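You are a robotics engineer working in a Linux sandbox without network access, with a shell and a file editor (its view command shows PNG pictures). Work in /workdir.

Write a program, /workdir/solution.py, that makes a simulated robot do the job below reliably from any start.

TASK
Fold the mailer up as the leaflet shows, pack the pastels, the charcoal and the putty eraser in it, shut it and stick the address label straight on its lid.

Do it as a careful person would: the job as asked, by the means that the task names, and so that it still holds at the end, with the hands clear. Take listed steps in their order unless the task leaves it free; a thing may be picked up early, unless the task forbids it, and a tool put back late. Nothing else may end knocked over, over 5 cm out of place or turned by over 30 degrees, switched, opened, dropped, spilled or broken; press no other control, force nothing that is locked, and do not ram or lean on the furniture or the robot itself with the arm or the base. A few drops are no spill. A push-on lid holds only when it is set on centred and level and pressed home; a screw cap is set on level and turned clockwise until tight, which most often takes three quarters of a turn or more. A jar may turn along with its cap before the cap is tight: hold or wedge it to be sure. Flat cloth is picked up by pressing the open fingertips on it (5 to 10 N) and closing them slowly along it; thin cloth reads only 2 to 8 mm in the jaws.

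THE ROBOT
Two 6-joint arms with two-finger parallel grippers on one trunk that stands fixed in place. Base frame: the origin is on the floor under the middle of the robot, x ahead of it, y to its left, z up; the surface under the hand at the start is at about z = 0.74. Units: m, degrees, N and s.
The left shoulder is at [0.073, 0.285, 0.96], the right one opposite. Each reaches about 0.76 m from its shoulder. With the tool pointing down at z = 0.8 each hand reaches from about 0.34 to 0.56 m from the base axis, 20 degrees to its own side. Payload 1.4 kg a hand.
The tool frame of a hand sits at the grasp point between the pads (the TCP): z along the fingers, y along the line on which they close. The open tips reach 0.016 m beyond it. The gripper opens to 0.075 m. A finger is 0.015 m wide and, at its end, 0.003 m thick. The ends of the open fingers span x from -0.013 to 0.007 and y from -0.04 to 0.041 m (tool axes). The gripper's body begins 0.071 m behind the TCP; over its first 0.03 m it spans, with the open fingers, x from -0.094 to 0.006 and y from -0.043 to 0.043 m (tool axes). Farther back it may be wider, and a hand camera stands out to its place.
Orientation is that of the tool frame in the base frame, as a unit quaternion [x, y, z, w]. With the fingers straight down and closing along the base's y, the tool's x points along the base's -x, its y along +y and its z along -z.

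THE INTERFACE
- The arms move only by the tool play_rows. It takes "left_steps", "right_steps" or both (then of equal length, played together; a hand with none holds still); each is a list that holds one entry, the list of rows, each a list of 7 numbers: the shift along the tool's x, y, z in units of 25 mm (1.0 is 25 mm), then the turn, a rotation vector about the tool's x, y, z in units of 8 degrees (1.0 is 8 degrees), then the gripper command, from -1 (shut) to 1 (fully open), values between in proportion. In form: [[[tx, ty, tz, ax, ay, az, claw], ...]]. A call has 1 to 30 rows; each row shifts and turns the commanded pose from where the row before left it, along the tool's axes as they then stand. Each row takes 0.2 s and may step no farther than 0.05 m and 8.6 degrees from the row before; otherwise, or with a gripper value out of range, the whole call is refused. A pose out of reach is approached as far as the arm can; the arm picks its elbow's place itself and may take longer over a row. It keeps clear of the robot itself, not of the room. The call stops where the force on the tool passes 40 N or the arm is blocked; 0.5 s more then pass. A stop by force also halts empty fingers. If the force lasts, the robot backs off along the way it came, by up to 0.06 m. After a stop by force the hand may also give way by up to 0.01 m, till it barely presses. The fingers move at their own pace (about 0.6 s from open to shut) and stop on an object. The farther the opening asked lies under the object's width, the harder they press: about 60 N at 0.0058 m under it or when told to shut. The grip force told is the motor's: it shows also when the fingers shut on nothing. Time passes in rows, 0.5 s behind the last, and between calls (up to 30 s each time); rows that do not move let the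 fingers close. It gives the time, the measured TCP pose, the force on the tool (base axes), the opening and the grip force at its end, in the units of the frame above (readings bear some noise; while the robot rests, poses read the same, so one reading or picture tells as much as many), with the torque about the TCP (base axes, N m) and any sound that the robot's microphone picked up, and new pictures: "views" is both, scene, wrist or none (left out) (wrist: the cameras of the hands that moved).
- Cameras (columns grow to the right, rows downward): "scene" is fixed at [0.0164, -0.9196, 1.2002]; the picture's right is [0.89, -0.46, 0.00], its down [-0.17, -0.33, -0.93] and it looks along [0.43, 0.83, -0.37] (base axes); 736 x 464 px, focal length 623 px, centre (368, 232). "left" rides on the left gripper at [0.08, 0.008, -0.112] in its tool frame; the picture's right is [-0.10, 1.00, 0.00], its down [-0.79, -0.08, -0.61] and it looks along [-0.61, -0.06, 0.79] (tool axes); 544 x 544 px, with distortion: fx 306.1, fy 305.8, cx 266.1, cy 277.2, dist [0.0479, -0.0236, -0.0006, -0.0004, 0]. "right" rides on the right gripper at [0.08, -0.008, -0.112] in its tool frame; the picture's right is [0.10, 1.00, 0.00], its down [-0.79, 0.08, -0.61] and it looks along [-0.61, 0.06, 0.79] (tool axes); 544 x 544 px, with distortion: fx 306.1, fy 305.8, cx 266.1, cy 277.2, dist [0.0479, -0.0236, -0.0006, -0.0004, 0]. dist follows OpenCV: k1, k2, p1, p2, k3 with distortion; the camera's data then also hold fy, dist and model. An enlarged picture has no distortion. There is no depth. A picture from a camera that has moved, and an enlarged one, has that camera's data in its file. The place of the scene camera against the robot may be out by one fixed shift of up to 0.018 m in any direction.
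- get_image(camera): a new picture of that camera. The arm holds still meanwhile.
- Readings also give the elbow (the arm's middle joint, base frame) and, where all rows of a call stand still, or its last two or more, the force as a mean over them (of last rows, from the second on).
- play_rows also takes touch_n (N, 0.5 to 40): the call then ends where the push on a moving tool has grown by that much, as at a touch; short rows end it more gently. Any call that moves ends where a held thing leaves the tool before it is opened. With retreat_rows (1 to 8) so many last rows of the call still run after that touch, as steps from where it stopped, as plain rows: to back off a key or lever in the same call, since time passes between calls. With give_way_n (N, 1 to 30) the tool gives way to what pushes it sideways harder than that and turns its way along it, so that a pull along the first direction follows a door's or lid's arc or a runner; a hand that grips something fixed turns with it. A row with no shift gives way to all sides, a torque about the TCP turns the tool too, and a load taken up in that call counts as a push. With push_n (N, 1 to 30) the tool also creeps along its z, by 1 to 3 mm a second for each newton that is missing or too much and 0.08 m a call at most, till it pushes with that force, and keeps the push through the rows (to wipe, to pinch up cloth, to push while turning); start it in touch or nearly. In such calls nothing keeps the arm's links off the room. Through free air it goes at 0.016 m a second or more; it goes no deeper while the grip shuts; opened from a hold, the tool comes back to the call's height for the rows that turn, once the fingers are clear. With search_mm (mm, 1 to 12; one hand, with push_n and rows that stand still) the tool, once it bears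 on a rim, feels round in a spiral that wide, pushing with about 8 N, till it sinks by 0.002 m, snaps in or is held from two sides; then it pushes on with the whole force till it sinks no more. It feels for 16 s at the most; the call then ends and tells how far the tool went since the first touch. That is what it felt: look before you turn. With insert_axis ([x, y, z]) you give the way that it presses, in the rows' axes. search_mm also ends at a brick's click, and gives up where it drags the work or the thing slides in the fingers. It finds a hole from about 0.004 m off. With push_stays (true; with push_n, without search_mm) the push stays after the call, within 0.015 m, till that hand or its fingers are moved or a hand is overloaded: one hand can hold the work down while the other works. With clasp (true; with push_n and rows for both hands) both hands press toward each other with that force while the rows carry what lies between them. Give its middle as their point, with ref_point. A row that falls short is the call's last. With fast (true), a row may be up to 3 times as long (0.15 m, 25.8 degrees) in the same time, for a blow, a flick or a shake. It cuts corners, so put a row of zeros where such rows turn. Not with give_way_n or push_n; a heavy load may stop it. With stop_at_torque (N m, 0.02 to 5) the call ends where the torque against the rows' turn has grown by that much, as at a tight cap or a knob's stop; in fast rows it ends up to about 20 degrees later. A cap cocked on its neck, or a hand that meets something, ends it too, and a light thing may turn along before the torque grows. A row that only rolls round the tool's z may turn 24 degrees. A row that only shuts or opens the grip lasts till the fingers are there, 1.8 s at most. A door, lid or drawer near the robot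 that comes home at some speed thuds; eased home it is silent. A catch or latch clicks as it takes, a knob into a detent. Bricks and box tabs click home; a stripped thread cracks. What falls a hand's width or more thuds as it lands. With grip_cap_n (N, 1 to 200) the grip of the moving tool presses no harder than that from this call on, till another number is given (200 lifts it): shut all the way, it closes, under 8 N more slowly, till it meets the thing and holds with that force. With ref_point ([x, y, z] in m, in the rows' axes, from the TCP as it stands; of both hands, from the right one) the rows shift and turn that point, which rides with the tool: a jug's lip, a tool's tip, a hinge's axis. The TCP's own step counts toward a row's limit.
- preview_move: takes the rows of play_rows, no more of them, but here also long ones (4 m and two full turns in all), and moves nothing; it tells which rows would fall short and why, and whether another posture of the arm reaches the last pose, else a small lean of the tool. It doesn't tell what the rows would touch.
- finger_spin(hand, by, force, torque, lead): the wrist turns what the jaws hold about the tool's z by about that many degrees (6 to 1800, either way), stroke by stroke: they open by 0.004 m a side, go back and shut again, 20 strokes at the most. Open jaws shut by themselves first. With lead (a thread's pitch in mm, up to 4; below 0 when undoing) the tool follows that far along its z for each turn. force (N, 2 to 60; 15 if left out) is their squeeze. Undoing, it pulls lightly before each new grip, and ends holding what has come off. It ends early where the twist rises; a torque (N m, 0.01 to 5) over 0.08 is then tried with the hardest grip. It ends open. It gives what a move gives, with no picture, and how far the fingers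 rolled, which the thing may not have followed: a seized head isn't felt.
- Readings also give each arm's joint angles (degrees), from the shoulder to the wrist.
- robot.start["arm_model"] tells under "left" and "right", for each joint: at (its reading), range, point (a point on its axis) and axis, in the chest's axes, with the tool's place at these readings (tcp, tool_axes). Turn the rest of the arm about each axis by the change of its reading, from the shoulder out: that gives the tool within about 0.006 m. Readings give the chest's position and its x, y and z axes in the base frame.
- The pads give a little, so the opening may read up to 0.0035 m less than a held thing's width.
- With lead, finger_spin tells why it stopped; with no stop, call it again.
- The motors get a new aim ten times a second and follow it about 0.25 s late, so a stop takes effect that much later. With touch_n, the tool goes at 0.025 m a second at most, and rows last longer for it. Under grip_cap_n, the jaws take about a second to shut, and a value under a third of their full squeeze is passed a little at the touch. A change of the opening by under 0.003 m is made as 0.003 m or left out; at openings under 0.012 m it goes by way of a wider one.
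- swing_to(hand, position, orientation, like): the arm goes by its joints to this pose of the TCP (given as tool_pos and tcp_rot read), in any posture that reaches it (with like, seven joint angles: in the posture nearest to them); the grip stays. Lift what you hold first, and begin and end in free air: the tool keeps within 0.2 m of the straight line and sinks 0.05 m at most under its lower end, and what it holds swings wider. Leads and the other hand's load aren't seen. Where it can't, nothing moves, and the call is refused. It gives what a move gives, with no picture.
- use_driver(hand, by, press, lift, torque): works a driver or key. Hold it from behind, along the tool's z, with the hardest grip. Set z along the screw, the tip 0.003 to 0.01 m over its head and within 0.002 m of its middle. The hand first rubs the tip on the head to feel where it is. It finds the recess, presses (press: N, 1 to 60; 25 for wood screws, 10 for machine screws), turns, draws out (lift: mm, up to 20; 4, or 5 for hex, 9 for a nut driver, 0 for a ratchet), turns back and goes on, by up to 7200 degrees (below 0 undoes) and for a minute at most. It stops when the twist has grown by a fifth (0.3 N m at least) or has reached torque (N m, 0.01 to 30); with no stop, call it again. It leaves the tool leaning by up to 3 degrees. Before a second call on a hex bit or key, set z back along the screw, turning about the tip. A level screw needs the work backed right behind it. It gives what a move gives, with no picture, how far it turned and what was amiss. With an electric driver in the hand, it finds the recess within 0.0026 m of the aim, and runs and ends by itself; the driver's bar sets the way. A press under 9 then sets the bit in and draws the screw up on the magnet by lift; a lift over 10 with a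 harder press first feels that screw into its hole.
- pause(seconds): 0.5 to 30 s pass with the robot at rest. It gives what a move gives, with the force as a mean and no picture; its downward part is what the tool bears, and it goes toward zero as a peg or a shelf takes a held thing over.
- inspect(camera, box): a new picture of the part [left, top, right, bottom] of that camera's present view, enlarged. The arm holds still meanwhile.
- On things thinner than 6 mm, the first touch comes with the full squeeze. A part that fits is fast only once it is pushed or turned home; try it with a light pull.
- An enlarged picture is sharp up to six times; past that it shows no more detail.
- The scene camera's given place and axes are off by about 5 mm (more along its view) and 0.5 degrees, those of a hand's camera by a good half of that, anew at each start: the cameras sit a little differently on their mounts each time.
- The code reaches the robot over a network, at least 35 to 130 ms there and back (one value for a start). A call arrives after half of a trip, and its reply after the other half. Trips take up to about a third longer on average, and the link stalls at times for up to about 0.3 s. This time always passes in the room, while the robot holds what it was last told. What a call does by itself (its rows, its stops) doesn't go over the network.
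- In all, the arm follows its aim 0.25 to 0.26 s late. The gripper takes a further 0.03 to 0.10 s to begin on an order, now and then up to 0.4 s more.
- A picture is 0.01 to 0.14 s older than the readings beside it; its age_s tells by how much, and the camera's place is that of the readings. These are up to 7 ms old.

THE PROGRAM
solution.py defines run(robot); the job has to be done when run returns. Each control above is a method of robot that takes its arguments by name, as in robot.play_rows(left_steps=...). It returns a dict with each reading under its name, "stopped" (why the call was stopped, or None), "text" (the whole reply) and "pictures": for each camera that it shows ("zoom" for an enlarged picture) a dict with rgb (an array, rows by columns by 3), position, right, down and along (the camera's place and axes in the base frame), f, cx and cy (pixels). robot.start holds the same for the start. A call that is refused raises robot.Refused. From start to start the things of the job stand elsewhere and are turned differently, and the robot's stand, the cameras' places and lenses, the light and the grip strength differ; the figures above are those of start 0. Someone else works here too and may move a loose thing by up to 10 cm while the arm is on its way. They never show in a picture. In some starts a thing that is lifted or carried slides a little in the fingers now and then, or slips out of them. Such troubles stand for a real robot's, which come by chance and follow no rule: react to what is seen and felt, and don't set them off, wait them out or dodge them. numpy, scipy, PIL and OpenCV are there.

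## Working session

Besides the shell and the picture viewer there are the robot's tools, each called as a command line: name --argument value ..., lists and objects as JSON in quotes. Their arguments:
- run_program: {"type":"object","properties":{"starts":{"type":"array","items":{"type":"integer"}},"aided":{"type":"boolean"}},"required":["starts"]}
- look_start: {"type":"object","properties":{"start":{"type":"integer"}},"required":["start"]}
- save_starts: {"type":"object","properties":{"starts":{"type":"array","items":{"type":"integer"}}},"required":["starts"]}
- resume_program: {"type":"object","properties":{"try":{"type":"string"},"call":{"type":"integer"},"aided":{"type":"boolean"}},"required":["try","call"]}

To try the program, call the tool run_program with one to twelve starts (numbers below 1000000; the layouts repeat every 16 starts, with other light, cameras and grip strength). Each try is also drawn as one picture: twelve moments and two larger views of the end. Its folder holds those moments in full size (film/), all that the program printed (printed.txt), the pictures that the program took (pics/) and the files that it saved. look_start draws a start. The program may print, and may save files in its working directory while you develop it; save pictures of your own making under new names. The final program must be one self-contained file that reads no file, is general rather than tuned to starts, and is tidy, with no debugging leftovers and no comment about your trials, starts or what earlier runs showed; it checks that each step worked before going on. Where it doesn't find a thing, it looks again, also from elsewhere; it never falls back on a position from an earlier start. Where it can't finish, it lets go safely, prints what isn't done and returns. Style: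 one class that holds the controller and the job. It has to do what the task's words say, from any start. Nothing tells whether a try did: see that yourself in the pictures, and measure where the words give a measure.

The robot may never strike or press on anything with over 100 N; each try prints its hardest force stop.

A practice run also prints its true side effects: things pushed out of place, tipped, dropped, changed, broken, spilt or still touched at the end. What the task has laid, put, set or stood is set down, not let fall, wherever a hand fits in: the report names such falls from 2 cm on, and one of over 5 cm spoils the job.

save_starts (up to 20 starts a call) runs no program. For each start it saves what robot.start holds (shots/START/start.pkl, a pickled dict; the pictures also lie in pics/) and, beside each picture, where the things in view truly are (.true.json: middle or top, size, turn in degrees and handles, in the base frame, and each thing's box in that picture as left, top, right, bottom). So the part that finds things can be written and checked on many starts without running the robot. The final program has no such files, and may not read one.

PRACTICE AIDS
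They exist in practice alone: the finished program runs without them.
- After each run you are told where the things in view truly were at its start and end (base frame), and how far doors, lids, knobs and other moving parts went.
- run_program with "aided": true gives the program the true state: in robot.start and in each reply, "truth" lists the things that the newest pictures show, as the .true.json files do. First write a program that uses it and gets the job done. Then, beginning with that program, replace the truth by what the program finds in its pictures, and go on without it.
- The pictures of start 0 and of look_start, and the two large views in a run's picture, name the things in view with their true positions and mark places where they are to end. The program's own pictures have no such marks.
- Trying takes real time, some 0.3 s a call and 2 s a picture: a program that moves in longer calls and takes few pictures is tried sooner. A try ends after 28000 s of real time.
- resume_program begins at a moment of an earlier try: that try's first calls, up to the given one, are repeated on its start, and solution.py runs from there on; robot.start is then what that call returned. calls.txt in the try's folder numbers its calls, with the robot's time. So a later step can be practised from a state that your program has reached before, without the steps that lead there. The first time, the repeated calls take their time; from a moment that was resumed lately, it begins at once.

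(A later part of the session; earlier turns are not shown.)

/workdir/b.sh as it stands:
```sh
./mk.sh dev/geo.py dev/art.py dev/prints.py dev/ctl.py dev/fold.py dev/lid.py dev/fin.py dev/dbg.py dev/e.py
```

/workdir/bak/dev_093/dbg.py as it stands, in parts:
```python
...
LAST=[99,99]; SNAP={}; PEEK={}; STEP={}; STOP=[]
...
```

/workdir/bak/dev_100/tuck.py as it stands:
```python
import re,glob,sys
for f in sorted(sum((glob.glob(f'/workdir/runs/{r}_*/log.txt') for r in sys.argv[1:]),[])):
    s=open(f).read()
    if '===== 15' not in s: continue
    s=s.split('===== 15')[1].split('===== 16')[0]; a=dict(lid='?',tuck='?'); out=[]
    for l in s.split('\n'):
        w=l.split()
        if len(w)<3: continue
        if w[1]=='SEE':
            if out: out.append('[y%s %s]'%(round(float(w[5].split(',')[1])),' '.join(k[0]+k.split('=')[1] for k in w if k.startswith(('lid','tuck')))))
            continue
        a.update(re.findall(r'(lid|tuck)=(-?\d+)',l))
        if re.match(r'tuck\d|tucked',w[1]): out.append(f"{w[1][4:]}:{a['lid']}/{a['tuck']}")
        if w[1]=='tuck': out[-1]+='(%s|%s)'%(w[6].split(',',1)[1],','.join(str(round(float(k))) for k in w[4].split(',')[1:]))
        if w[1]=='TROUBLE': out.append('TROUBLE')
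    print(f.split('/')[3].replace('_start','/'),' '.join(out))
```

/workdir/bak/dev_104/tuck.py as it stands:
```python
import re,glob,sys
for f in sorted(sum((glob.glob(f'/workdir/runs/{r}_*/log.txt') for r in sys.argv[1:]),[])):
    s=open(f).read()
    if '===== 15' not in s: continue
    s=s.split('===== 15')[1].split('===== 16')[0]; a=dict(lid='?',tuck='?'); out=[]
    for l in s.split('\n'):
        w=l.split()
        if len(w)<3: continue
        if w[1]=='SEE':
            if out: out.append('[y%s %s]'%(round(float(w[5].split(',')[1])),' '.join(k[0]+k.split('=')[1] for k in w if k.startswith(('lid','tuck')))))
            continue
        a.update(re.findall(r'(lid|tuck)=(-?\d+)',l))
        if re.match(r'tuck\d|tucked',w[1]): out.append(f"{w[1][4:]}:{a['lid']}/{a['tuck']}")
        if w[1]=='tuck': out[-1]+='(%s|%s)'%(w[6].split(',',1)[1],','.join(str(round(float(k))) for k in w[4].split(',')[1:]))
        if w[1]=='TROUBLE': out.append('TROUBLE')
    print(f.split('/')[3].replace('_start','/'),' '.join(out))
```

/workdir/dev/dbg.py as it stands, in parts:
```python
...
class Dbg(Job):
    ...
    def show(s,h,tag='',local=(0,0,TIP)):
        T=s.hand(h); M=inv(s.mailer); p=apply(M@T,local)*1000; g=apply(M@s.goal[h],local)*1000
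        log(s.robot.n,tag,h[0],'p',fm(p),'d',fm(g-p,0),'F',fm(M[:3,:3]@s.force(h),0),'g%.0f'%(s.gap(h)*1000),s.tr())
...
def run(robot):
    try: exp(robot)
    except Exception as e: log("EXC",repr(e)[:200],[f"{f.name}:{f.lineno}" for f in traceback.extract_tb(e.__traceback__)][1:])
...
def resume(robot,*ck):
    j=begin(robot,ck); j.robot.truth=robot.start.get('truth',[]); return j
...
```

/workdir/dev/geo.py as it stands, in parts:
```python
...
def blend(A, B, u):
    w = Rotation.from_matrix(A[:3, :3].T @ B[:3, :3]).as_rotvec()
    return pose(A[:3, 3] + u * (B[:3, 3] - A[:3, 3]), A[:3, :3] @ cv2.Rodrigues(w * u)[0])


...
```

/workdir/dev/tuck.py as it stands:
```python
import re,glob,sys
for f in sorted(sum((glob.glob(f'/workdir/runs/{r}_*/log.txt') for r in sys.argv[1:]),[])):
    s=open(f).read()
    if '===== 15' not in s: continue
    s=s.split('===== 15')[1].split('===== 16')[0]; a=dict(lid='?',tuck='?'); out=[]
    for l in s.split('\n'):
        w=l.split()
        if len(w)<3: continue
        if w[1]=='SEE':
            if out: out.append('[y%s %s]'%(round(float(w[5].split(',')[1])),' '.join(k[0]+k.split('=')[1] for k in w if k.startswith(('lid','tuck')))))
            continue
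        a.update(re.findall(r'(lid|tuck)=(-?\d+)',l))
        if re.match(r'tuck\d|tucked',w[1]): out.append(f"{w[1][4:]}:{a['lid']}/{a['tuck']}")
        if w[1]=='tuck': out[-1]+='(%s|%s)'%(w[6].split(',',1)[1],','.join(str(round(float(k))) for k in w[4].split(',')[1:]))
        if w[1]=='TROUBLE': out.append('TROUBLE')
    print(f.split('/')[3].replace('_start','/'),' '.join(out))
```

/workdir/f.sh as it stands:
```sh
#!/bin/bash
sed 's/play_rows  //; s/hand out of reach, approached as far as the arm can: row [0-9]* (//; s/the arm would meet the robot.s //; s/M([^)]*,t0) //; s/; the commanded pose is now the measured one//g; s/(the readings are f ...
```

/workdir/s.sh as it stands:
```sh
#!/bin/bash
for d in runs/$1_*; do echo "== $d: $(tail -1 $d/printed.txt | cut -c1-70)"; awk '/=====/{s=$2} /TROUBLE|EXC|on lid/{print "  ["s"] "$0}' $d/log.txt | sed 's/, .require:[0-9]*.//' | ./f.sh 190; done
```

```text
truly, parts that move: mailer back wall turns from 90 (shut) to 0 (open) degrees: -0 at the start, -0 to 148.1 on the way, 90.8 at the end; mailer front wall turns from 90 (shut) to 0 (open) degrees: -0 at the start, -0 to 153.4 on the way, 89.4 at the end; mailer right outer wall turns from 90 (shut) to 0 (open) degrees: -0 at the start, -0 to 89.9 on the way, 89.6 at the end; mailer right back ear turns from 90 (shut) to 0 (open) degrees: 0 at the start, -35.1 to 143.1 on the way, 89.5 at the end; mailer right inner wall turns from 90 (shut) to 0 (open) degrees: 0 at the start, -0.1 to 105.5 on the way, 89.1 at the end; mailer right wall top turns from 90 (shut) to 0 (open) degrees: 0 at the start, -0.5 to 94.7 on the way, 90.3 at the end; mailer right front ear turns from 90 (shut) to 0 (open) degrees: -0 at the start, -52.9 to 140.9 on the way, 89.5 at the end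; mailer left outer wall turns from 90 (shut) to 0 (open) degrees: -0 at the start, -0.6 to 90.2 on the way, 89.6 at the end
The mailer is folded, packed, shut and labelled.

start 118: the program ran to its end; ended at 1374 s after 597 calls; force stops 0; side effects: none; picture: runs/110_start118/film.png
truly, at the start (base frame, m): mailer middle [0.304, 0.042, 0.741], turned -73.0 degrees; pastels middle [0.426, -0.358, 0.757], turned -91.0 degrees; mailer inside top [0.308, 0.043, 0.743], turned -73.0 degrees; charcoal middle [0.351, -0.353, 0.756], turned -97.0 degrees; putty eraser middle [0.286, -0.359, 0.756], turned -86.0 degrees; label middle [0.348, 0.43, 0.815], turned -90.0 degrees; mailer right inner wall middle [0.367, -0.16, 0.741], turned to 0.0 degrees (shut 90.0, open 0.0); mailer right wall top middle [0.356, -0.123, 0.741], turned to 0.0 degrees (shut 90.0, open 0.0); mailer right outer wall middle [0.344, -0.086, 0.741], turned to -0.0 degrees (shut 90.0, open 0.0); mailer front wall middle [0.214, 0.014, 0.741], turned to 0.0 degrees (shut 90.0, open 0.0); mailer right front ear middle [0.251, -0.102, 0.741], turned to -0.0 degrees (shut 90.0, open 0.0); mailer left outer wall middle [0.264, 0.17, 0.741], turned to -0.0 degrees (shut 90.0, open 0.0); mailer left front ear middle [0.179, 0.13, 0.741], turned to -0.0 degrees (shut 90.0, open 0.0); picking board middle [0.361, -0.354, 0.744], turned -94.0 degrees; mailer back wall middle [0.394, 0.07, 0.741], turned to -0.0 degrees (shut 90.0, open 0.0); mailer right back ear middle [0.429, -0.046, 0.741], turned to 0.0 degrees (shut 90.0, open 0.0)
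truly, at the end (base frame, m): label middle [0.391, 0.04, 0.812], turned -103.0 degrees; label feeder middle [0.374, 0.43, 0.777], turned -90.0 degrees; picking board middle [0.361, -0.354, 0.744], turned -94.0 degrees; mailer left wall top middle [0.414, 0.134, 0.813], turned to 85.1 degrees (shut 90.0, open 0.0); mailer left inner wall middle [0.413, 0.13, 0.778], turned to 94.3 degrees (shut 90.0, open 0.0); mailer right wall top middle [0.37, -0.052, 0.813], turned to 88.6 degrees (shut 90.0, open 0.0); mailer front wall middle [0.334, 0.055, 0.777], turned to 89.4 degrees (shut 90.0, open 0.0); mailer leaflet middle [0.629, -0.285, 0.873], turned -90.0 degrees; mailer lid middle [0.392, 0.041, 0.81], turned to 91.5 degrees (shut 90.0, open 0.0); mailer right outer wall middle [0.37, -0.055, 0.777], turned to 89.6 degrees (shut 90.0, open 0.0); mailer right lid wing middle [0.374, -0.044, 0.784], turned to 89.2 degrees (shut 90.0, open 0.0); folded orange t-shirt middle [0.372, 0.635, 0.771], turned -89.0 degrees; folded orange t-shirt middle [0.381, 0.628, 0.75], turned -91.0 degrees; mailer back wall middle [0.449, 0.028, 0.777], turned to 90.8 degrees (shut 90.0, open 0.0)
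truly, parts that move: mailer right inner wall turns from 90 (shut) to 0 (open) degrees: 0 at the start, 0 to 107.3 on the way, 90.9 at the end; mailer right wall top turns from 90 (shut) to 0 (open) degrees: 0 at the start, -0.2 to 99.2 on the way, 88.6 at the end; mailer right outer wall turns from 90 (shut) to 0 (open) degrees: -0 at the start, -0 to 90.3 on the way, 89.6 at the end; mailer front wall turns from 90 (shut) to 0 (open) degrees: 0 at the start, 0 to 152.8 on the way, 89.4 at the end; mailer right front ear turns from 90 (shut) to 0 (open) degrees: -0 at the start, -50.9 to 138.2 on the way, 89.5 at the end; mailer left outer wall turns from 90 (shut) to 0 (open) degrees: -0 at the start, -0.3 to 90.3 on the way, 89.6 at the end; mailer left front ear turns from 90 (shut) to 0 (open) degrees: -0 at the start, -50.9 to 147.1 on the way, 89.5 at the end; mailer back wall turns from 90 (shut) to 0 (open) degrees: -0 at the start, -0 to 145.3 on the way, 90.8 at the end
The mailer is folded, packed, shut and labelled.

start 119: the program ran to its end; ended at 1418 s after 606 calls; force stops 0; side effects: none; picture: runs/110_start119/film.png
truly, at the start (base frame, m): mailer middle [0.454, -0.063, 0.741], turned -57.0 degrees; pastels middle [0.541, -0.469, 0.757], turned -108.0 degrees; mailer inside top [0.458, -0.061, 0.743], turned -57.0 degrees; charcoal middle [0.471, -0.442, 0.756], turned -114.0 degrees; putty eraser middle [0.408, -0.429, 0.756], turned -103.0 degrees; label middle [0.448, 0.33, 0.815], turned -90.0 degrees; label feeder middle [0.474, 0.33, 0.777], turned -90.0 degrees; folded orange t-shirt middle [0.472, 0.535, 0.771], turned -89.0 degrees; folded orange t-shirt middle [0.481, 0.528, 0.75], turned -91.0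 degrees; mailer left inner wall middle [0.34, 0.115, 0.741], turned to 0.0 degrees (shut 90.0, open 0.0); mailer left wall top middle [0.361, 0.083, 0.741], turned to 0.0 degrees (shut 90.0, open 0.0); picking board middle [0.48, -0.446, 0.744], turned -111.0 degrees; mailer left back ear middle [0.467, 0.09, 0.741], turned to 0.0 degrees (shut 90.0, open 0.0); mailer left outer wall middle [0.382, 0.05, 0.741], turned to -0.0 degrees (shut 90.0, open 0.0); mailer left lid wing middle [0.551, 0.134, 0.741], turned to 0.0 degrees (shut 90.0, open 0.0)
truly, at the end (base frame, m): label middle [0.379, 0.037, 0.813], turned -103.0 degrees; label feeder middle [0.474, 0.33, 0.777], turned -90.0 degrees; mailer left wall top middle [0.404, 0.142, 0.813], turned to 87.9 degrees (shut 90.0, open 0.0); mailer left outer wall middle [0.404, 0.145, 0.777], turned to 89.6 degrees (shut 90.0, open 0.0); mailer left inner wall middle [0.403, 0.138, 0.778], turned to 91.5 degrees (shut 90.0, open 0.0); picking board middle [0.48, -0.446, 0.744], turned -111.0 degrees; folded orange t-shirt middle [0.472, 0.535, 0.771], turned -89.0 degrees; mailer lid middle [0.385, 0.049, 0.81], turned to 91.5 degrees (shut 90.0, open 0.0); mailer front wall middle [0.326, 0.061, 0.777], turned to 89.4 degrees (shut 90.0, open 0.0); mailer right wall top middle [0.365, -0.044, 0.813], turned to 85.5 degrees (shut 90.0, open 0.0); folded orange t-shirt middle [0.481, 0.528, 0.75], turned -91.0 degrees; mailer right outer wall middle [0.364, -0.048, 0.777], turned to 89.6 degrees (shut 90.0, open 0.0); mailer right inner wall middle [0.366, -0.041, 0.778], turned to 93.9 degrees (shut 90.0, open 0.0); mailer right lid wing middle [0.368, -0.037, 0.784], turned to 89.2 degrees (shut 90.0, open 0.0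); mailer back wall middle [0.442, 0.037, 0.777], turned to 90.8 degrees (shut 90.0, open 0.0); mailer leaflet middle [0.729, -0.385, 0.873], turned -90.0 degrees
truly, parts that move: mailer left inner wall turns from 90 (shut) to 0 (open) degrees: 0 at the start, 0 to 107.8 on the way, 91.5 at the end; mailer left wall top turns from 90 (shut) to 0 (open) degrees: 0 at the start, -0.1 to 99.3 on the way, 87.9 at the end; mailer left back ear turns from 90 (shut) to 0 (open) degrees: 0 at the start, -25.9 to 144.4 on the way, 89.5 at the end; mailer left outer wall turns from 90 (shut) to 0 (open) degrees: -0 at the start, -0.1 to 90.3 on the way, 89.6 at the end; mailer left lid wing turns from 90 (shut) to 0 (open) degrees: 0 at the start, -0.3 to 149.4 on the way, 89.2 at the end; mailer right front ear turns from 90 (shut) to 0 (open) degrees: -0 at the start, -54 to 138 on the way, 89.5 at the end; mailer front wall turns from 90 (shut) to 0 (open) degrees: 0 at the start, 0 to 153.7 on the way, 89.4 at the end; mailer right wall top turns from 90 (shut) to 0 (open) degrees: 0 at the start, -0.3 to 90.2 on the way, 85.5 at the end
The mailer is folded, packed, shut and labelled.

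start 122: the program ran to its end; ended at 1436 s after 605 calls; force stops 0; side effects: none; picture: runs/110_start122/film.png
truly, at the start (base frame, m): mailer middle [0.3, 0.011, 0.741], turned -95.0 degrees; pastels middle [0.39, -0.435, 0.757], turned -91.0 degrees; mailer inside top [0.304, 0.011, 0.743], turned -95.0 degrees; charcoal middle [0.315, -0.43, 0.756], turned -97.0 degrees; putty eraser middle [0.251, -0.436, 0.756], turned -86.0 degrees; label middle [0.298, 0.33, 0.815], turned -90.0 degrees; mailer front wall middle [0.206, 0.019, 0.741], turned to 0.0 degrees (shut 90.0, open 0.0); mailer right inner wall middle [0.283, -0.199, 0.741], turned to 0.0 degrees (shut 90.0, open 0.0); mailer right outer wall middle [0.289, -0.123, 0.741], turned to -0.0 degrees (shut 90.0, open 0.0); mailer right front ear middle [0.197, -0.102, 0.741], turned to -0.0 degrees (shut 90.0, open 0.0); mailer right wall top middle [0.286, -0.161, 0.741], turned to 0.0 degrees (shut 90.0, open 0.0); mailer back wall middle [0.394, 0.003, 0.741], turned to -0.0 degrees (shut 90.0, open 0.0); mailer right back ear middle [0.383, -0.118, 0.741], turned to 0.0 degrees (shut 90.0, open 0.0); picking board middle [0.325, -0.431, 0.744], turned -94.0 degrees; mailer left front ear middle [0.217, 0.14, 0.741], turned to -0.0 degrees (shut 90.0, open 0.0); mailer left outer wall middle [0.311, 0.145, 0.741], turned to -0.0 degrees (shut 90.0, open 0.0)
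truly, at the end (base frame, m): label middle [0.39, 0.043, 0.812], turned -103.0 degrees; label feeder middle [0.324, 0.33, 0.777], turned -90.0 degrees; picking board middle [0.325, -0.431, 0.744], turned -94.0 degrees; mailer left wall top middle [0.411, 0.139, 0.813], turned to 85.0 degrees (shut 90.0, open 0.0); folded orange t-shirt middle [0.322, 0.535, 0.771], turned -89.0 degrees; mailer left front ear middle [0.379, 0.146, 0.776], turned to 89.5 degrees (shut 90.0, open 0.0); folded orange t-shirt middle [0.331, 0.528, 0.75], turned -91.0 degrees; mailer left outer wall middle [0.411, 0.142, 0.777], turned to 89.6 degrees (shut 90.0, open 0.0); mailer left lid wing middle [0.41, 0.131, 0.784], turned to 89.2 degrees (shut 90.0, open 0.0); mailer left inner wall middle [0.41, 0.135, 0.778], turned to 94.4 degrees (shut 90.0, open 0.0); mailer leaflet middle [0.587, -0.383, 0.873], turned -92.0 degrees; mailer right wall top middle [0.368, -0.046, 0.813], turned to 89.2 degrees (shut 90.0, open 0.0); mailer front wall middle [0.331, 0.06, 0.777], turned to 89.4 degrees (shut 90.0, open 0.0); mailer lid middle [0.39, 0.046, 0.81], turned to 91.4 degrees (shut 90.0, open 0.0); mailer right outer wall middle [0.367, -0.05, 0.777], turned to 89.6 degrees (shut 90.0, open 0.0); mailer right lid wing middle [0.371, -0.039, 0.784], turned to 89.2 degrees (shut 90.0, open 0.0)
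truly, parts that move: mailer front wall turns from 90 (shut) to 0 (open) degrees: 0 at the start, 0 to 154 on the way, 89.4 at the end; mailer right inner wall turns from 90 (shut) to 0 (open) degrees: 0 at the start, 0 to 108.4 on the way, 90.2 at the end; mailer right outer wall turns from 90 (shut) to 0 (open) degrees: -0 at the start, -0 to 90.3 on the way, 89.6 at the end; mailer right front ear turns from 90 (shut) to 0 (open) degrees: -0 at the start, -55 to 146.9 on the way, 89.5 at the end; mailer right wall top turns from 90 (shut) to 0 (open) degrees: 0 at the start, 0 to 99.2 on the way, 89.2 at the end; mailer back wall turns from 90 (shut) to 0 (open) degrees: -0 at the start, -0 to 147.2 on the way, 90.9 at the end; mailer right back ear turns from 90 (shut) to 0 (open) degrees: 0 at the start, -37.5 to 143.8 on the way, 89.5 at the end; mailer left front ear turns from 90 (shut) to 0 (open) degrees: -0 at the start, -55 to 139.5 on the way, 89.5 at the end
Trouble: the camera has lost the putty eraser
The mailer is folded, packed, shut and labelled.

start 123: the program ran to its end; ended at 1347 s after 577 calls; force stops 0; side effects: none; picture: runs/110_start123/film.png
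truly, at the start (base frame, m): mailer middle [0.353, 0.055, 0.741], turned -94.0 degrees; pastels middle [0.438, -0.364, 0.757], turned -88.0 degrees; mailer inside top [0.357, 0.055, 0.743], turned -94.0 degrees; charcoal middle [0.363, -0.362, 0.756], turned -94.0 degrees; putty eraser middle [0.299, -0.371, 0.756], turned -83.0 degrees; label middle [0.398, 0.38, 0.815], turned -90.0 degrees; mailer right inner wall middle [0.339, -0.155, 0.741], turned to 0.0 degrees (shut 90.0, open 0.0); mailer right wall top middle [0.342, -0.117, 0.741], turned to 0.0 degrees (shut 90.0, open 0.0); mailer right outer wall middle [0.344, -0.078, 0.741], turned to -0.0 degrees (shut 90.0, open 0.0); mailer front wall middle [0.259, 0.062, 0.741], turned to -0.0 degrees (shut 90.0, open 0.0); mailer right back ear middle [0.438, -0.072, 0.741], turned to 0.0 degrees (shut 90.0, open 0.0); picking board middle [0.373, -0.362, 0.744], turned -91.0 degrees; mailer right front ear middle [0.252, -0.06, 0.741], turned to -0.0 degrees (shut 90.0, open 0.0); mailer left front ear middle [0.268, 0.183, 0.741], turned to 0.0 degrees (shut 90.0, open 0.0); mailer left outer wall middle [0.362, 0.189, 0.741], turned to 0.0 degrees (shut 90.0, open 0.0); mailer right lid wing middle [0.533, -0.07, 0.741], turned to 0.0 degrees (shut 90.0, open 0.0)
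truly, at the end (base frame, m): label middle [0.385, 0.043, 0.812], turned -102.0 degrees; label feeder middle [0.424, 0.38, 0.777], turned -90.0 degrees; picking board middle [0.373, -0.362, 0.744], turned -91.0 degrees; mailer left wall top middle [0.404, 0.14, 0.813], turned to 87.8 degrees (shut 90.0, open 0.0); mailer left inner wall middle [0.403, 0.136, 0.778], turned to 91.6 degrees (shut 90.0, open 0.0); folded orange t-shirt middle [0.422, 0.585, 0.771], turned -89.0 degrees; mailer right wall top middle [0.365, -0.047, 0.813], turned to 87.9 degrees (shut 90.0, open 0.0); mailer lid middle [0.385, 0.046, 0.81], turned to 91.4 degrees (shut 90.0, open 0.0); mailer front wall middle [0.326, 0.059, 0.777], turned to 89.4 degrees (shut 90.0, open 0.0); folded orange t-shirt middle [0.431, 0.578, 0.75], turned -91.0 degrees; mailer right outer wall middle [0.364, -0.05, 0.777], turned to 89.6 degrees (shut 90.0, open 0.0); mailer right lid wing middle [0.368, -0.039, 0.784], turned to 89.2 degrees (shut 90.0, open 0.0); mailer back wall middle [0.442, 0.034, 0.777], turned to 90.9 degrees (shut 90.0, open 0.0); mailer leaflet middle [0.679, -0.335, 0.873], turned -90.0 degrees
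truly, parts that move: mailer right inner wall turns from 90 (shut) to 0 (open) degrees: 0 at the start, 0 to 108.3 on the way, 91.6 at the end; mailer right wall top turns from 90 (shut) to 0 (open) degrees: 0 at the start, -0.4 to 99 on the way, 87.9 at the end; mailer right outer wall turns from 90 (shut) to 0 (open) degrees: -0 at the start, -0 to 90.2 on the way, 89.6 at the end; mailer front wall turns from 90 (shut) to 0 (open) degrees: -0 at the start, -0 to 153.7 on the way, 89.4 at the end; mailer right back ear turns from 90 (shut) to 0 (open) degrees: 0 at the start, -22.3 to 144.6 on the way, 89.5 at the end; mailer right front ear turns from 90 (shut) to 0 (open) degrees: -0 at the start, -54 to 140.5 on the way, 89.5 at the end; mailer left front ear turns from 90 (shut) to 0 (open) degrees: 0 at the start, -54 to 145.7 on the way, 89.5 at the end; mailer left outer wall turns from 90 (shut) to 0 (open) degrees: 0 at the start, -0.2 to 90.3 on the way, 89.6 at the end
The mailer is folded, packed, shut and labelled.

start 125: the program ran to its end; ended at 1404 s after 595 calls; force stops 0; side effects: none; picture: runs/110_start125/film.png
truly, at the start (base frame, m): mailer middle [0.376, 0.023, 0.741], turned -99.0 degrees; pastels middle [0.502, -0.299, 0.757], turned -73.0 degrees; mailer inside top [0.38, 0.023, 0.743], turned -99.0 degrees; charcoal middle [0.429, -0.317, 0.756], turned -79.0 degrees; putty eraser middle [0.369, -0.342, 0.756], turned -68.0 degrees; label middle [0.398, 0.38, 0.815], turned -90.0 degrees; mailer front wall middle [0.283, 0.038, 0.741], turned to 0.0 degrees (shut 90.0, open 0.0); mailer left front ear middle [0.303, 0.158, 0.741], turned to -0.0 degrees (shut 90.0, open 0.0); mailer right front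 ear middle [0.265, -0.082, 0.741], turned to -0.0 degrees (shut 90.0, open 0.0); mailer left outer wall middle [0.397, 0.156, 0.741], turned to -0.0 degrees (shut 90.0, open 0.0); mailer right outer wall middle [0.355, -0.109, 0.741], turned to -0.0 degrees (shut 90.0, open 0.0); mailer left wall top middle [0.403, 0.194, 0.741], turned to 0.0 degrees (shut 90.0, open 0.0); mailer back wall middle [0.469, 0.008, 0.741], turned to -0.0 degrees (shut 90.0, open 0.0); mailer right wall top middle [0.349, -0.147, 0.741], turned to 0.0 degrees (shut 90.0, open 0.0); mailer left inner wall middle [0.409, 0.232, 0.741], turned to 0.0 degrees (shut 90.0, open 0.0); mailer left back ear middle [0.487, 0.129, 0.741], turned to 0.0 degrees (shut 90.0, open 0.0)
truly, at the end (base frame, m): label middle [0.376, 0.037, 0.813], turned -103.0 degrees; label feeder middle [0.424, 0.38, 0.777], turned -90.0 degrees; picking board middle [0.439, -0.315, 0.744], turned -76.0 degrees; mailer left wall top middle [0.402, 0.139, 0.813], turned to 85.0 degrees (shut 90.0, open 0.0); mailer left inner wall middle [0.402, 0.136, 0.778], turned to 94.4 degrees (shut 90.0, open 0.0); folded orange t-shirt middle [0.422, 0.585, 0.771], turned -89.0 degrees; mailer right wall top middle [0.362, -0.047, 0.813], turned to 88.1 degrees (shut 90.0, open 0.0); mailer front wall middle [0.324, 0.059, 0.777], turned to 89.4 degrees (shut 90.0, open 0.0); mailer lid middle [0.383, 0.046, 0.81], turned to 91.5 degrees (shut 90.0, open 0.0); folded orange t-shirt middle [0.431, 0.578, 0.75], turned -91.0 degrees; mailer right outer wall middle [0.361, -0.05, 0.777], turned to 89.6 degrees (shut 90.0, open 0.0); mailer right lid wing middle [0.365, -0.039, 0.784], turned to 89.2 degrees (shut 90.0, open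 0.0); mailer leaflet middle [0.679, -0.335, 0.873], turned -90.0 degrees; mailer back wall middle [0.439, 0.034, 0.777], turned to 90.8 degrees (shut 90.0, open 0.0)
truly, parts that move: mailer front wall turns from 90 (shut) to 0 (open) degrees: 0 at the start, 0 to 153.9 on the way, 89.4 at the end; mailer left front ear turns from 90 (shut) to 0 (open) degrees: -0 at the start, -54.7 to 148.1 on the way, 89.5 at the end; mailer right front ear turns from 90 (shut) to 0 (open) degrees: -0 at the start, -54.7 to 143.5 on the way, 89.5 at the end; mailer left outer wall turns from 90 (shut) to 0 (open) degrees: -0 at the start, -0.5 to 90.3 on the way, 89.6 at the end; mailer right outer wall turns from 90 (shut) to 0 (open) degrees: -0 at the start, -0 to 90.2 on the way, 89.6 at the end; mailer left wall top turns from 90 (shut) to 0 (open) degrees: 0 at the start, -0.8 to 99 on the way, 85 at the end; mailer back wall turns from 90 (shut) to 0 (open) degrees: -0 at the start, -0 to 146.7 on the way, 90.8 at the end; mailer right wall top turns from 90 (shut) to 0 (open) degrees: 0 at the start, -0.3 to 98.7 on the way, 88.1 at the end
The mailer is folded, packed, shut and labelled.

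start 127: the program ran to its end; ended at 1409 s after 615 calls; force stops 0; side effects: none; picture: runs/110_start127/film.png
truly, at the start (base frame, m): mailer middle [0.332, 0.062, 0.741], turned -100.0 degrees; pastels middle [0.384, -0.338, 0.757], turned -84.0 degrees; mailer inside top [0.336, 0.062, 0.743], turned -100.0 degrees; charcoal middle [0.309, -0.342, 0.756], turned -90.0 degrees; putty eraser middle [0.245, -0.356, 0.756], turned -79.0 degrees; label middle [0.298, 0.38, 0.815], turned -90.0 degrees; mailer front wall middle [0.24, 0.08, 0.741], turned to 0.0 degrees (shut 90.0, open 0.0); mailer right inner wall middle [0.294, -0.145, 0.741], turned to 0.0 degrees (shut 90.0, open 0.0); picking board middle [0.319, -0.342, 0.744], turned -87.0 degrees; mailer right front ear middle [0.219, -0.04, 0.741], turned to -0.0 degrees (shut 90.0, open 0.0); mailer right wall top middle [0.301, -0.108, 0.741], turned to 0.0 degrees (shut 90.0, open 0.0); mailer left front ear middle [0.263, 0.199, 0.741], turned to -0.0 degrees (shut 90.0, open 0.0); mailer right outer wall middle [0.308, -0.069, 0.741], turned to -0.0 degrees (shut 90.0, open 0.0); mailer left outer wall middle [0.357, 0.194, 0.741], turned to -0.0 degrees (shut 90.0, open 0.0); mailer back wall middle [0.425, 0.045, 0.741], turned to -0.0 degrees (shut 90.0, open 0.0); mailer right back ear middle [0.402, -0.074, 0.741], turned to 0.0 degrees (shut 90.0, open 0.0)
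truly, at the end (base frame, m): mailer middle [0.396, 0.044, 0.741], turned -103.0 degrees; label middle [0.398, 0.036, 0.812], turned -101.0 degrees; label feeder middle [0.324, 0.38, 0.777], turned -90.0 degrees; picking board middle [0.318, -0.342, 0.744], turned -87.0 degrees; mailer left wall top middle [0.418, 0.137, 0.813], turned to 87.8 degrees (shut 90.0, open 0.0); mailer left front ear middle [0.386, 0.144, 0.776], turned to 89.5 degrees (shut 90.0, open 0.0); mailer left outer wall middle [0.419, 0.14, 0.777], turned to 89.6 degrees (shut 90.0, open 0.0); mailer left lid wing middle [0.418, 0.129, 0.784], turned to 89.2 degrees (shut 90.0, open 0.0); mailer left inner wall middle [0.417, 0.133, 0.778], turned to 91.6 degrees (shut 90.0, open 0.0); mailer leaflet middle [0.582, -0.334, 0.873], turned -91.0 degrees; folded orange t-shirt middle [0.322, 0.585, 0.771], turned -89.0 degrees; folded orange t-shirt middle [0.331, 0.578, 0.75], turned -91.0 degrees; mailer right wall top middle [0.374, -0.048, 0.813], turned to 90.2 degrees (shut 90.0, open 0.0); mailer front wall middle [0.338, 0.058, 0.777], turned to 89.4 degrees (shut 90.0, open 0.0); mailer lid middle [0.397, 0.044, 0.81], turned to 91.5 degrees (shut 90.0, open 0.0); mailer right outer wall middle [0.373, -0.052, 0.777], turned to 89.6 degrees (shut 90.0, open 0.0)
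truly, parts that move: mailer front wall turns from 90 (shut) to 0 (open) degrees: 0 at the start, 0 to 154.8 on the way, 89.4 at the end; mailer right inner wall turns from 90 (shut) to 0 (open) degrees: 0 at the start, 0 to 104.1 on the way, 89.2 at the end; mailer right front ear turns from 90 (shut) to 0 (open) degrees: -0 at the start, -57.7 to 139.7 on the way, 89.5 at the end; mailer right wall top turns from 90 (shut) to 0 (open) degrees: 0 at the start, 0 to 98.9 on the way, 90.2 at the end; mailer left front ear turns from 90 (shut) to 0 (open) degrees: -0 at the start, -57.7 to 145.5 on the way, 89.5 at the end; mailer right outer wall turns from 90 (shut) to 0 (open) degrees: -0 at the start, -0 to 90.2 on the way, 89.6 at the end; mailer left outer wall turns from 90 (shut) to 0 (open) degrees: -0 at the start, -0.1 to 90.1 on the way, 89.6 at the end; mailer back wall turns from 90 (shut) to 0 (open) degrees: -0 at the start, -0 to 147.8 on the way, 90.8 at the end
The mailer is folded, packed, shut and labelled.
```

```bash
cd /workdir && ./s.sh 110 && python3 dev/tuck.py 110
```

```text
== runs/110_start112: The mailer is folded, packed, shut and labelled.
  [17] 594 on lid [ 5.    -2.026] 1.4999999999999998
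== runs/110_start113: The mailer is folded, packed, shut and labelled.
  [11] 376 TROUBLE the fingers don't hold the putty eraser ['pack:1815', 'put_in:1796', 'check_hold:1791']
  [17] 589 on lid [ 6.176 -1.362] 3.0000000000000004
== runs/110_start114: The mailer is folded, packed, shut and labelled.
  [2] 63 TROUBLE stopped in row 14 (right hand): the force on the tool passed its limit at 62 N ; the commanded pose is now the measured on ['front_wall:1309', 'pry:1111', 'turning:2077', 't
  [2] 86 TROUBLE the front wall doesn't stand ['front_wall:1321']
  [5] 209 TROUBLE the back flap can't be lifted ['back_wall:1355', 'pry:1121']
  [11] 489 TROUBLE the fingers don't hold the putty eraser ['pack:1815', 'put_in:1796', 'check_hold:1791']
  [17] 706 on lid [11.    -1.983] 1.0000000000000004
== runs/110_start115: Not done: fold up the front wall; fold in one front ear; fold in the o
  [2] 56 TROUBLE stopped in row 11 (left hand): the force on the tool passed its limit at 46 N  ['front_wall:1309', 'pry:1100', 'move:827', 'after_halt:840']
  [2] 72 TROUBLE stopped in row 11 (left hand): the force on the tool passed its limit at 45 N  ['front_wall:1309', 'pry:1100', 'move:827', 'after_halt:840']
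  [2] 89 TROUBLE stopped in row 11 (left hand): the force on the tool passed its limit at 44 N  ['front_wall:1309', 'pry:1100', 'move:827', 'after_halt:840']
  [2] 104 TROUBLE stopped in row 11 (left hand): the force on the tool passed its limit at 43 N  ['front_wall:1309', 'pry:1100', 'move:827', 'after_halt:840']
== runs/110_start116: The mailer is folded, packed, shut and labelled.
  [5] 132 TROUBLE stopped in row 8 (left hand): the force on the tool passed its limit at 40 N  ['back_wall:1355', 'pry:1100', 'move:827', 'after_halt:840']
  [7] 306 TROUBLE stopped in row 4 (left hand): the force on the tool passed its limit at 40 N  ['side:1539', 'side_wall:1508', 'roll_side:1489', 'trace:1452', 'turning:2077', 'turning:1161'
  [17] 624 on lid [ 3.043 -0.955] 2.4999999999999964
== runs/110_start117: The mailer is folded, packed, shut and labelled.
  [17] 604 on lid [11.     0.026] 1.499999999999997
== runs/110_start118: The mailer is folded, packed, shut and labelled.
  [17] 595 on lid [6.999 0.044] 2.499999999999999
== runs/110_start119: The mailer is folded, packed, shut and labelled.
  [17] 605 on lid [14. -4.] -4.3268324734324286e-16
== runs/110_start122: The mailer is folded, packed, shut and labelled.
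  [11] 389 TROUBLE the camera has lost the putty eraser ['pack:1815', 'put_in:1793', 'take_hold:1748']
  [17] 604 on lid [5.956 0.999] 2.500000000000003
== runs/110_start123: The mailer is folded, packed, shut and labelled.
  [17] 576 on lid [4.999 0.035] 1.9999999999999996
== runs/110_start125: The mailer is folded, packed, shut and labelled.
  [17] 594 on lid [ 9.    -4.009] 0.4999999999999975
== runs/110_start127: The mailer is folded, packed, shut and labelled.
  [17] 614 on lid [6.54  4.745] 3.999999999999995
110/112 42:43/82(4,-3|-55,138) [y-4 l46(43) t88(82)] 43:46/102(9,0|-46,126) 66:68/110(8,5|-53,86) [y-7 l69] 68:76/101(4,2|-57,83) ed:90/90 [y-3 l86(91)]
110/113 42:37/84(-0,-2|-55,142) [y-9 l41(37)] 43:40/109(7,1|-41,126) 66:64/118(8,7|-49,87) [y-10 l65 t109(118)] 68:71/103(3,4|-52,84) ed:82/96 [y-2 l87(91)]
110/114 42:38/82(-0,-2|-55,142) [y-7 l42(38)] 43:42/112(6,2|-40,125) 66:64/117(7,8|-49,86) [y-9 l65 t109(117)] 68:71/104(3,5|-53,83) ed:76/101 [y2 l87(91)]
110/116 42:41/82(-1,-2|-55,141) [y-6 l44(41) t78(82)] 43:43/116(5,2|-40,124) 66:68/121(7,10|-48,83) [y-9 l69 t109(121)] 68:74/102(2,6|-51,81) ed:84/95 [y1 l87(92)]
110/117 42:38/82(3,-4|-58,143) [y-8 l42(38)] 43:41/112(8,-0|-43,126) 66:65/118(9,6|-51,87) [y-11 l66 t109(118)] 68:72/103(4,2|-54,84) ed:82/97 [y-4 l86(91)]
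110/118 42:40/82(1,-2|-57,141) [y-7 l43(40)] 43:43/107(8,2|-43,125) 66:67/114(8,8|-50,86) [y-8 l68 t109(114)] 68:74/102(4,3|-54,84) ed:85/94 [y1 l87(92)]
110/119 42:39/84(-4,-3|-52,143) [y-7 l42(39) t80(84)] 43:43/116(2,3|-37,124) 66:66/123(4,8|-45,86) [y-9 l67 t109(123)] 68:71/104(-1,5|-49,83) ed:78/100 [y6 l87(92)]
110/122 42:41/84(-0,-2|-55,140) [y-6 l44(41)] 43:46/107(7,3|-42,123) 66:71/110(7,9|-49,84) [y-3 l72] 68:74/102(2,5|-52,82) ed:85/94 [y2 l87(92)]
110/123 42:39/81(0,-2|-56,141) [y-5 l43(39)] 43:41/112(6,1|-40,125) 66:66/120(7,9|-48,85) [y-8 l67 t109(120)] 68:72/103(2,5|-52,82) ed:78/99 [y1 l86(91)]
110/125 42:40/84(-0,-2|-55,141) [y-8 l43(40) t78(84)] 43:43/113(5,2|-40,125) 66:66/119(7,9|-48,85) [y-9 l68 t109(119)] 68:74/102(2,5|-52,82) ed:82/97 [y-1 l87(91)]
110/127 42:37/79(-1,-2|-57,146) [y-7 l40(37)] 43:40/113(8,3|-40,124) 66:65/122(8,10|-47,87) [y-9 l66 t109(122)] 68:70/104(2,4|-49,86) ed:75/102 [y2 l86(91)]
```

```bash
cd /workdir; head -34 runs/110_start115/log.txt | grep -v "^[0-9]* [lr][01]" | cut -c1-150; echo; awk '/===== 2/{f=1} /===== 3/{f=0} /===== 5/{f=1} /===== 6/{f=0} f' runs/110_start114/log.txt | cut -c1-140 | head -48; echo; for d in runs/110_* runs/105_*; do grep " down [lr] p" $d/log.txt | awk '{split($5,p,","); split($9,f,","); if (p[3]<20) printf "%s:%s/%s ", $3,p[3],f[3]}'; echo; done
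```

```text
===== 0 find the mailer call 0 t 0.0 11:58:02
26 misfit [1.5 1.9 1.6 1.2 2.5 1.4 1.5 1.1 1.8]
===== 1 lay the blank square call 26 t 68.2 11:58:51
28 SIGHT label 0.86 399,436,-90 true 398,430,815,-90,0
30 SEE r 0.93/226 mv 0.7,1.3,0.1 err -2,5,0 
38 SEE r 0.92/415 mv -1.1,-8.1,-2.5 err -2,2,0 
40 SEE r 0.88/277 mv 0.0,2.9,-0.0 err -2,5,0 
47 SEE r 0.93/418 mv -0.4,-4.6,-1.2 err -1,2,1 
===== 2 fold up the front wall call 47 t 106.1 11:59:28
51 SEE l 0.90/187 mv 3.3,1.9,-0.2 err 2,4,1 
   # 56 play_rows stopped in row 11 (left hand): the force on the tool passed its limit at 46 N (the readings are from after the stop); the commanded 
56 TROUBLE stopped in row 11 (left hand): the force on the tool passed its limit at 46 N (the readings are from after the stop); the commanded pose is
64 SEE r 0.92/419 mv -2.3,-0.3,-0.1 err -1,4,1 front=-0
68 SEE l 0.90/188 mv 2.0,0.6,0.1 err 1,5,1 
   # 72 play_rows stopped in row 11 (left hand): the force on the tool passed its limit at 45 N (the readings are from after the stop); the commanded 
72 TROUBLE stopped in row 11 (left hand): the force on the tool passed its limit at 45 N (the readings are from after the stop); the commanded pose is
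80 SEE r 0.93/418 mv -2.6,-0.9,-0.1 err -1,3,1 front=-0
84 SEE l 0.90/186 mv 2.6,1.0,0.0 err 1,4,1 
   # 89 play_rows stopped in row 11 (left hand): the force on the tool passed its limit at 44 N (the readings are from after the stop); the commanded 
89 TROUBLE stopped in row 11 (left hand): the force on the tool passed its limit at 44 N (the readings are from after the stop); the commanded pose is
97 SEE r 0.91/421 mv -2.7,-1.6,0.0 err -1,2,1 front=-0
101 SEE l 0.90/187 mv 2.6,1.9,-0.1 err 1,4,1 
   # 104 play_rows stopped in row 11 (left hand): the force on the tool passed its limit at 43 N (the readings are from after the stop); the commanded
104 TROUBLE stopped in row 11 (left hand): the force on the tool passed its limit at 43 N (the readings are from after the stop); the commanded pose i

===== 2 fold up the front wall call 52 t 110.0 11:59:54
55 SEE r 0.91/171 mv -3.0,1.7,0.0 err 4,6,-1 
59 down r p 45.4,-137.1,-6.8 d 14,-29,-2 F 2,-3,29 g74 M(0.363,-0.071,0.742,-88.0,t0) 
61 pinned r p 45.3,-64.5,-5.7 d 18,-31,-11 F 1,-1,24 g70 M(0.362,-0.071,0.742,-88.0,t0) 
62 lifted r p 44.7,-62.6,-2.7 d 17,-21,-9 F -0,-2,24 g69 front=7
   # 63 play_rows stopped in row 14 (right hand): the force on the tool passed its limit at 62 N (the readings are from after the stop); the
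63 TROUBLE stopped in row 14 (right hand): the force on the tool passed its limit at 62 N (the readings are from after the stop); the comman
71 SEE r 0.92/400 mv 3.1,-1.4,0.1 err 7,5,-1 front=10
74 hold l p -47.6,21.4,-1.6 d -28,-17,-24 F -6,-2,27 g0 M(0.363,-0.072,0.741,-88.0,t0) front=10
76 SEE r 0.96/125 mv -0.0,-0.1,0.0 err 6,5,-1 front=10
80 folded r p 42.7,-11.9,21.6 d -2,2,0 F -0,-4,2 g0 M(0.364,-0.072,0.741,-88.0,t0) front=50
81 let go r p 28.7,-55.9,98.6 d 3,-5,-2 F -1,3,-0 g0 
86 SEE l 0.75/443 mv -0.1,0.9,0.2 err 6,4,-1 front=50 fearR=-26(0) fearL=-26(0)
86 TROUBLE the front wall doesn't stand ['front_wall:1321', 'require:707']
89 SEE r 0.72/454 mv 1.7,0.2,0.1 err 8,5,-1 front=50 fearR=-26(0)
92 hold l p -47.3,20.6,-1.5 d -28,-16,-24 F -6,-2,27 g0 M(0.364,-0.073,0.741,-88.0,t0) 
94 SEE r 0.59/158 mv 2.0,-0.4,-0.2 err 9,4,-1 front=50 fearR=-26(0) fearL=-26(0)
98 folded r p 29.2,-3.5,30.2 d 12,-14,-11 F 1,-0,10 g0 M(0.365,-0.073,0.741,-88.0,t0) fearL=-51 fearR=-51 front=153
99 let go r p 28.1,-56.9,98.7 d 4,-4,-2 F -1,3,-1 g0 fearL=-28 fearR=-28 front=92
104 SEE l 0.92/463 mv -2.5,1.3,0.0 err 6,5,-1 front=91
===== 5 fold up the back wall call 142 t 357.3 12:06:12
145 clamped l p -46.1,-57.1,46.5 d -15,-5,-13 F -5,-2,20 g3 M(0.366,-0.069,0.742,-89.0,t0) front=92
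149 SEE r 0.91/129 mv -1.2,3.7,-0.1 err 7,8,-1 
154 down r p 109.4,127.0,-3.2 d -15,11,-15 F -2,-5,28 g73 
156 pinned r p 108.9,70.3,-2.8 d -14,3,-16 F -0,-6,26 g55 M(0.366,-0.069,0.741,-89.0,t0) 
160 SEE r 0.98/126 mv 1.4,2.6,-0.2 err 8,10,-1 back=2
163 down r p 110.3,118.5,-3.1 d -14,12,-15 F -2,-5,28 g73 M(0.366,-0.069,0.742,-89.0,t0) 
165 pinned r p 110.1,62.1,-2.7 d -13,4,-15 F -1,-3,26 g55 M(0.366,-0.069,0.741,-89.0,t0) 
169 SEE r 0.98/145 mv -1.6,-0.9,0.2 err 7,9,-1 back=2
174 down r p 109.8,106.5,-2.5 d -16,16,-13 F -2,-9,30 g72 
176 pinned r p 109.1,50.7,-2.3 d -14,8,-14 F -0,-2,24 g55 
180 SEE r 0.95/153 mv 1.4,1.4,-0.2 err 8,11,-1 back=2
183 down r p 108.8,94.8,-3.0 d -13,9,-15 F -2,-5,30 g72 
185 pinned r p 108.5,39.0,-2.0 d -12,0,-14 F -0,-6,25 g55 
189 SEE r 0.96/144 mv -1.8,-0.8,0.2 err 7,10,-1 back=2
194 down r p 109.5,85.2,-2.5 d -14,12,-13 F -2,-7,29 g73 
196 pinned r p 108.3,28.1,-2.4 d -12,4,-13 F -1,-1,26 g56 M(0.367,-0.069,0.741,-89.0,t0) 
200 SEE r 0.96/138 mv 0.3,0.0,-0.2 err 7,9,-1 back=2
205 down r p 105.0,82.7,0.3 d -9,-5,-12 F -1,2,27 g74 M(0.363,-0.072,0.741,-90.0,t0) fearR=89
207 pinned r p 107.8,11.5,-2.4 d -10,2,-12 F -1,0,27 g54 
209 TROUBLE the back flap can't be lifted ['back_wall:1355', 'pry:1121']
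215 SEE r 0.88/378 mv 1.1,-2.9,-0.4 err 7,8,-1 back=1 lid=0
219 SEE r 0.84/142 mv 0.4,0.3,-0.4 err 7,8,-1 
222 down r p 107.7,128.9,-5.3 d -10,12,-13 F -1,-5,27 g73 
224 pinned r p 107.7,56.1,-3.2 d -10,12,-16 F -2,-1,27 g70 
225 lifted r p 108.3,53.5,-3.8 d -9,0,-11 F -2,3,26 g70 back=7
226 pried r p 106.2,53.3,-4.5 d 2,-45,-23 F 1,13,27 g64 M(0.363,-0.072,0.742,-90.0,t0) back=36 bearR=5
227 held r p 106.3,82.6,14.4 d 2,-42,-28 F 2,11,27 g64 

r:-5.6/25 r:-5.9/25 r:-4.8/24 r:-4.5/25 l:-5.6/27 
l:-4.4/26 l:-5.4/26 l:-5.3/28 r:-5.4/24 
r:-6.8/29 r:-3.2/28 r:-3.1/28 r:-2.5/30 r:-3.0/30 r:-2.5/29 r:0.3/27 r:-5.3/27 r:-6.4/29 l:-4.2/26 

l:-4.8/25 l:-4.8/26 l:-4.3/26 l:-4.5/27 r:-6.8/26 
l:-6.2/30 l:-4.2/28 l:-4.1/29 l:-4.2/27 r:-6.9/27 
l:-5.7/25 l:-5.3/24 l:-4.9/25 l:-4.2/27 r:-6.9/27 
r:-6.9/24 r:-6.0/22 r:-6.0/22 r:-4.8/26 l:-6.2/27 
l:-6.1/26 l:-5.7/22 l:-4.4/26 r:-5.7/27 
l:-6.9/26 l:-5.3/25 l:-4.1/26 r:-5.6/26 
l:-7.0/25 l:-3.7/27 l:-3.8/26 l:-5.1/29 r:-5.1/25 
l:-6.3/28 l:-5.4/24 l:-5.7/27 r:-4.8/24 
l:-5.2/34 l:-4.7/24 l:-4.9/27 l:-4.6/27 r:-6.2/25 
l:-8.0/26 l:-4.7/27 l:-4.5/25 l:-5.2/26 r:-5.1/24 
l:-4.5/24 l:-4.9/24 l:-5.1/24 l:-3.7/26 r:-7.0/27 
l:-6.9/30 l:-4.0/27 l:-4.2/28 r:-5.3/22 
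l:-6.1/33 l:-4.6/27 l:-6.0/27 r:-5.9/26 
l:-7.6/25 l:-3.8/27 l:-3.7/27 l:-4.5/28 r:-5.7/26 
l:-6.3/34 l:-5.5/26 l:-5.9/27 r:-6.9/25 
l:-5.5/31 l:-4.4/24 l:-4.7/27 l:-4.7/27 r:-7.9/26 
l:-5.6/28 l:-3.5/26 l:-3.6/26 l:-4.2/27 r:-4.7/26 
l:-6.7/27 l:-4.2/27 l:-3.7/27 l:-4.5/27 r:-6.4/25 
l:-5.8/31 l:-4.6/25 l:-3.9/26 r:-7.4/26 
l:-5.6/27 l:-5.0/25 
```

```bash
cd /workdir && for d in runs/110_* runs/105_* runs/100_*; do echo -n "${d##*/} "; awk '/===== 2/{f=1} /===== 3/{f=0} f' $d/log.txt | awk '/ (down|pinned|lifted|pried) /{split($5,p,","); printf "%s %s %s %s| ", substr($2,1,2),$3,p[2],$10} /TROUBLE/{printf "TROUBLE "}'; echo; done | sort -k8,8n | cut -c1-120
cat > dev/e.py <<'EOF'
def exp(robot):
    j=resume(robot,'110_start115','2'); LAST[:]=3,0
    move=j.move
    def mv(paths,speed=0.15,**k):
        p=paths.get('left')
        if speed==0.03 and isinstance(p,list) and len(p)==5:
            move({'left':p[:3]},speed); j.show('left','touch')
            for a,b in((p[2],p[3]),(p[3],p[4])):
                for u in (.25,.5,.75,1): move({'left':blend(a,b,u)},speed); j.show('left','u%.2f'%u)
            raise SystemError
        move(paths,speed,**k)
    j.move=mv; j.run(2)
EOF
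./b.sh
```

```text
110_start113 do l -141.4 g74| pi l -70.3 g66| li l -68.0 g66| pr l -63.7 g66| 
105_start94 do l -139.4 g74| pi l -68.7 g67| li l -66.5 g67| pr l -62.3 g67| 
100_start19 do l -140.4 g74| pi l -68.0 g67| li l -66.5 g67| pr l -62.3 g67| 
100_start15 do l -138.6 g74| pi l -67.7 g69| li l -66.5 g69| pr l -60.1 g68| 
100_start2 do r -138.3 g74| pi r -67.7 g67| li r -66.2 g67| pr r -62.4 g67| 
100_start21 do l -138.0 g74| pi l -67.7 g67| li l -65.4 g67| pr l -62.6 g67| 
105_start49 do l -139.8 g74| pi l -67.2 g70| li l -67.8 g67| pr l -60.5 g67| 
100_start4 do l -138.9 g74| pi l -66.9 g70| li l -65.9 g69| pr l -60.6 g67| 
105_start95 do l -140.2 g74| pi l -66.9 g70| li l -65.4 g70| pr l -61.5 g68| 
110_start127 do l -138.6 g74| pi l -66.9 g70| li l -65.5 g70| pr l -61.7 g68| 
105_start100 do l -139.9 g74| pi l -66.8 g70| li l -66.3 g67| pr l -61.8 g67| 
105_start79 do l -139.3 g74| pi l -66.5 g71| li l -64.4 g70| pr l -62.2 g67| 
105_start93 do l -137.8 g74| pi l -66.5 g70| li l -62.7 g69| TROUBLE 
100_start0 do r -138.2 g73| pi r -66.2 g70| li r -64.7 g70| pr r -61.3 g67| 
100_start9 do l -138.2 g74| pi l -66.1 g70| li l -64.8 g70| TROUBLE 
110_start117 do l -137.7 g74| pi l -65.9 g70| li l -63.3 g70| pr l -59.8 g68| 
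100_start12 do l -138.7 g74| pi l -65.7 g70| li l -65.0 g70| pr l -61.4 g67| 
110_start116 do l -138.5 g74| pi l -65.7 g69| li l -65.2 g69| pr l -61.0 g67| 
110_start119 do r -137.8 g74| pi r -64.8 g71| li r -63.7 g70| pr r -59.4 g67| 
100_start14 do l -137.7 g74| pi l -64.7 g71| li l -63.3 g70| pr l -58.4 g68| 
105_start76 do l -138.1 g74| pi l -64.7 g71| li l -63.7 g71| pr l -61.1 g67| 
110_start112 do r -136.8 g74| pi r -64.7 g72| li r -62.6 g72| pr r -53.4 g54| do r -139.1 g74| pi r -67.4 g69| li r -65.
100_start23 do r -137.0 g74| pi r -64.6 g70| li r -63.6 g70| pr r -59.5 g67| 
110_start114 do r -137.1 g74| pi r -64.5 g70| li r -62.6 g69| TROUBLE TROUBLE 
110_start122 do l -137.0 g74| pi l -64.5 g72| li l -64.2 g69| pr l -60.3 g67| 
100_start10 do l -137.2 g74| pi l -64.4 g72| li l -63.5 g69| pr l -59.5 g67| 
105_start83 do l -137.8 g74| pi l -64.4 g71| li l -62.3 g70| pr l -58.8 g68| 
110_start118 do l -137.3 g74| pi l -63.7 g72| li l -64.4 g69| pr l -53.1 g54| do l -138.3 g74| pi l -65.3 g70| li l -64.
105_start88 do l -136.8 g74| pi l -63.4 g69| li l -60.9 g69| pr l -57.7 g68| 
110_start123 do l -135.6 g74| pi l -63.0 g72| li l -62.9 g70| pr l -57.9 g68| 
110_start125 do l -134.9 g74| pi l -62.6 g72| li l -59.9 g69| pr l -55.8 g68| 
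100_start8 do l -134.7 g74| pi l -62.3 g72| li l -59.0 g71| pr l -54.9 g67| 
105_start109 do l -134.5 g74| pi l -62.0 g71| li l -60.0 g70| pr l -56.1 g68| 
105_start61 do l -133.9 g73| pi l -60.6 g72| li l -60.4 g67| pr l -55.3 g67| 
105_start77 do l -134.9 g74| pi l -60.3 g73| li l -59.0 g70| pr l -54.9 g68| 
110_start115 TROUBLE TROUBLE TROUBLE TROUBLE 
built
```

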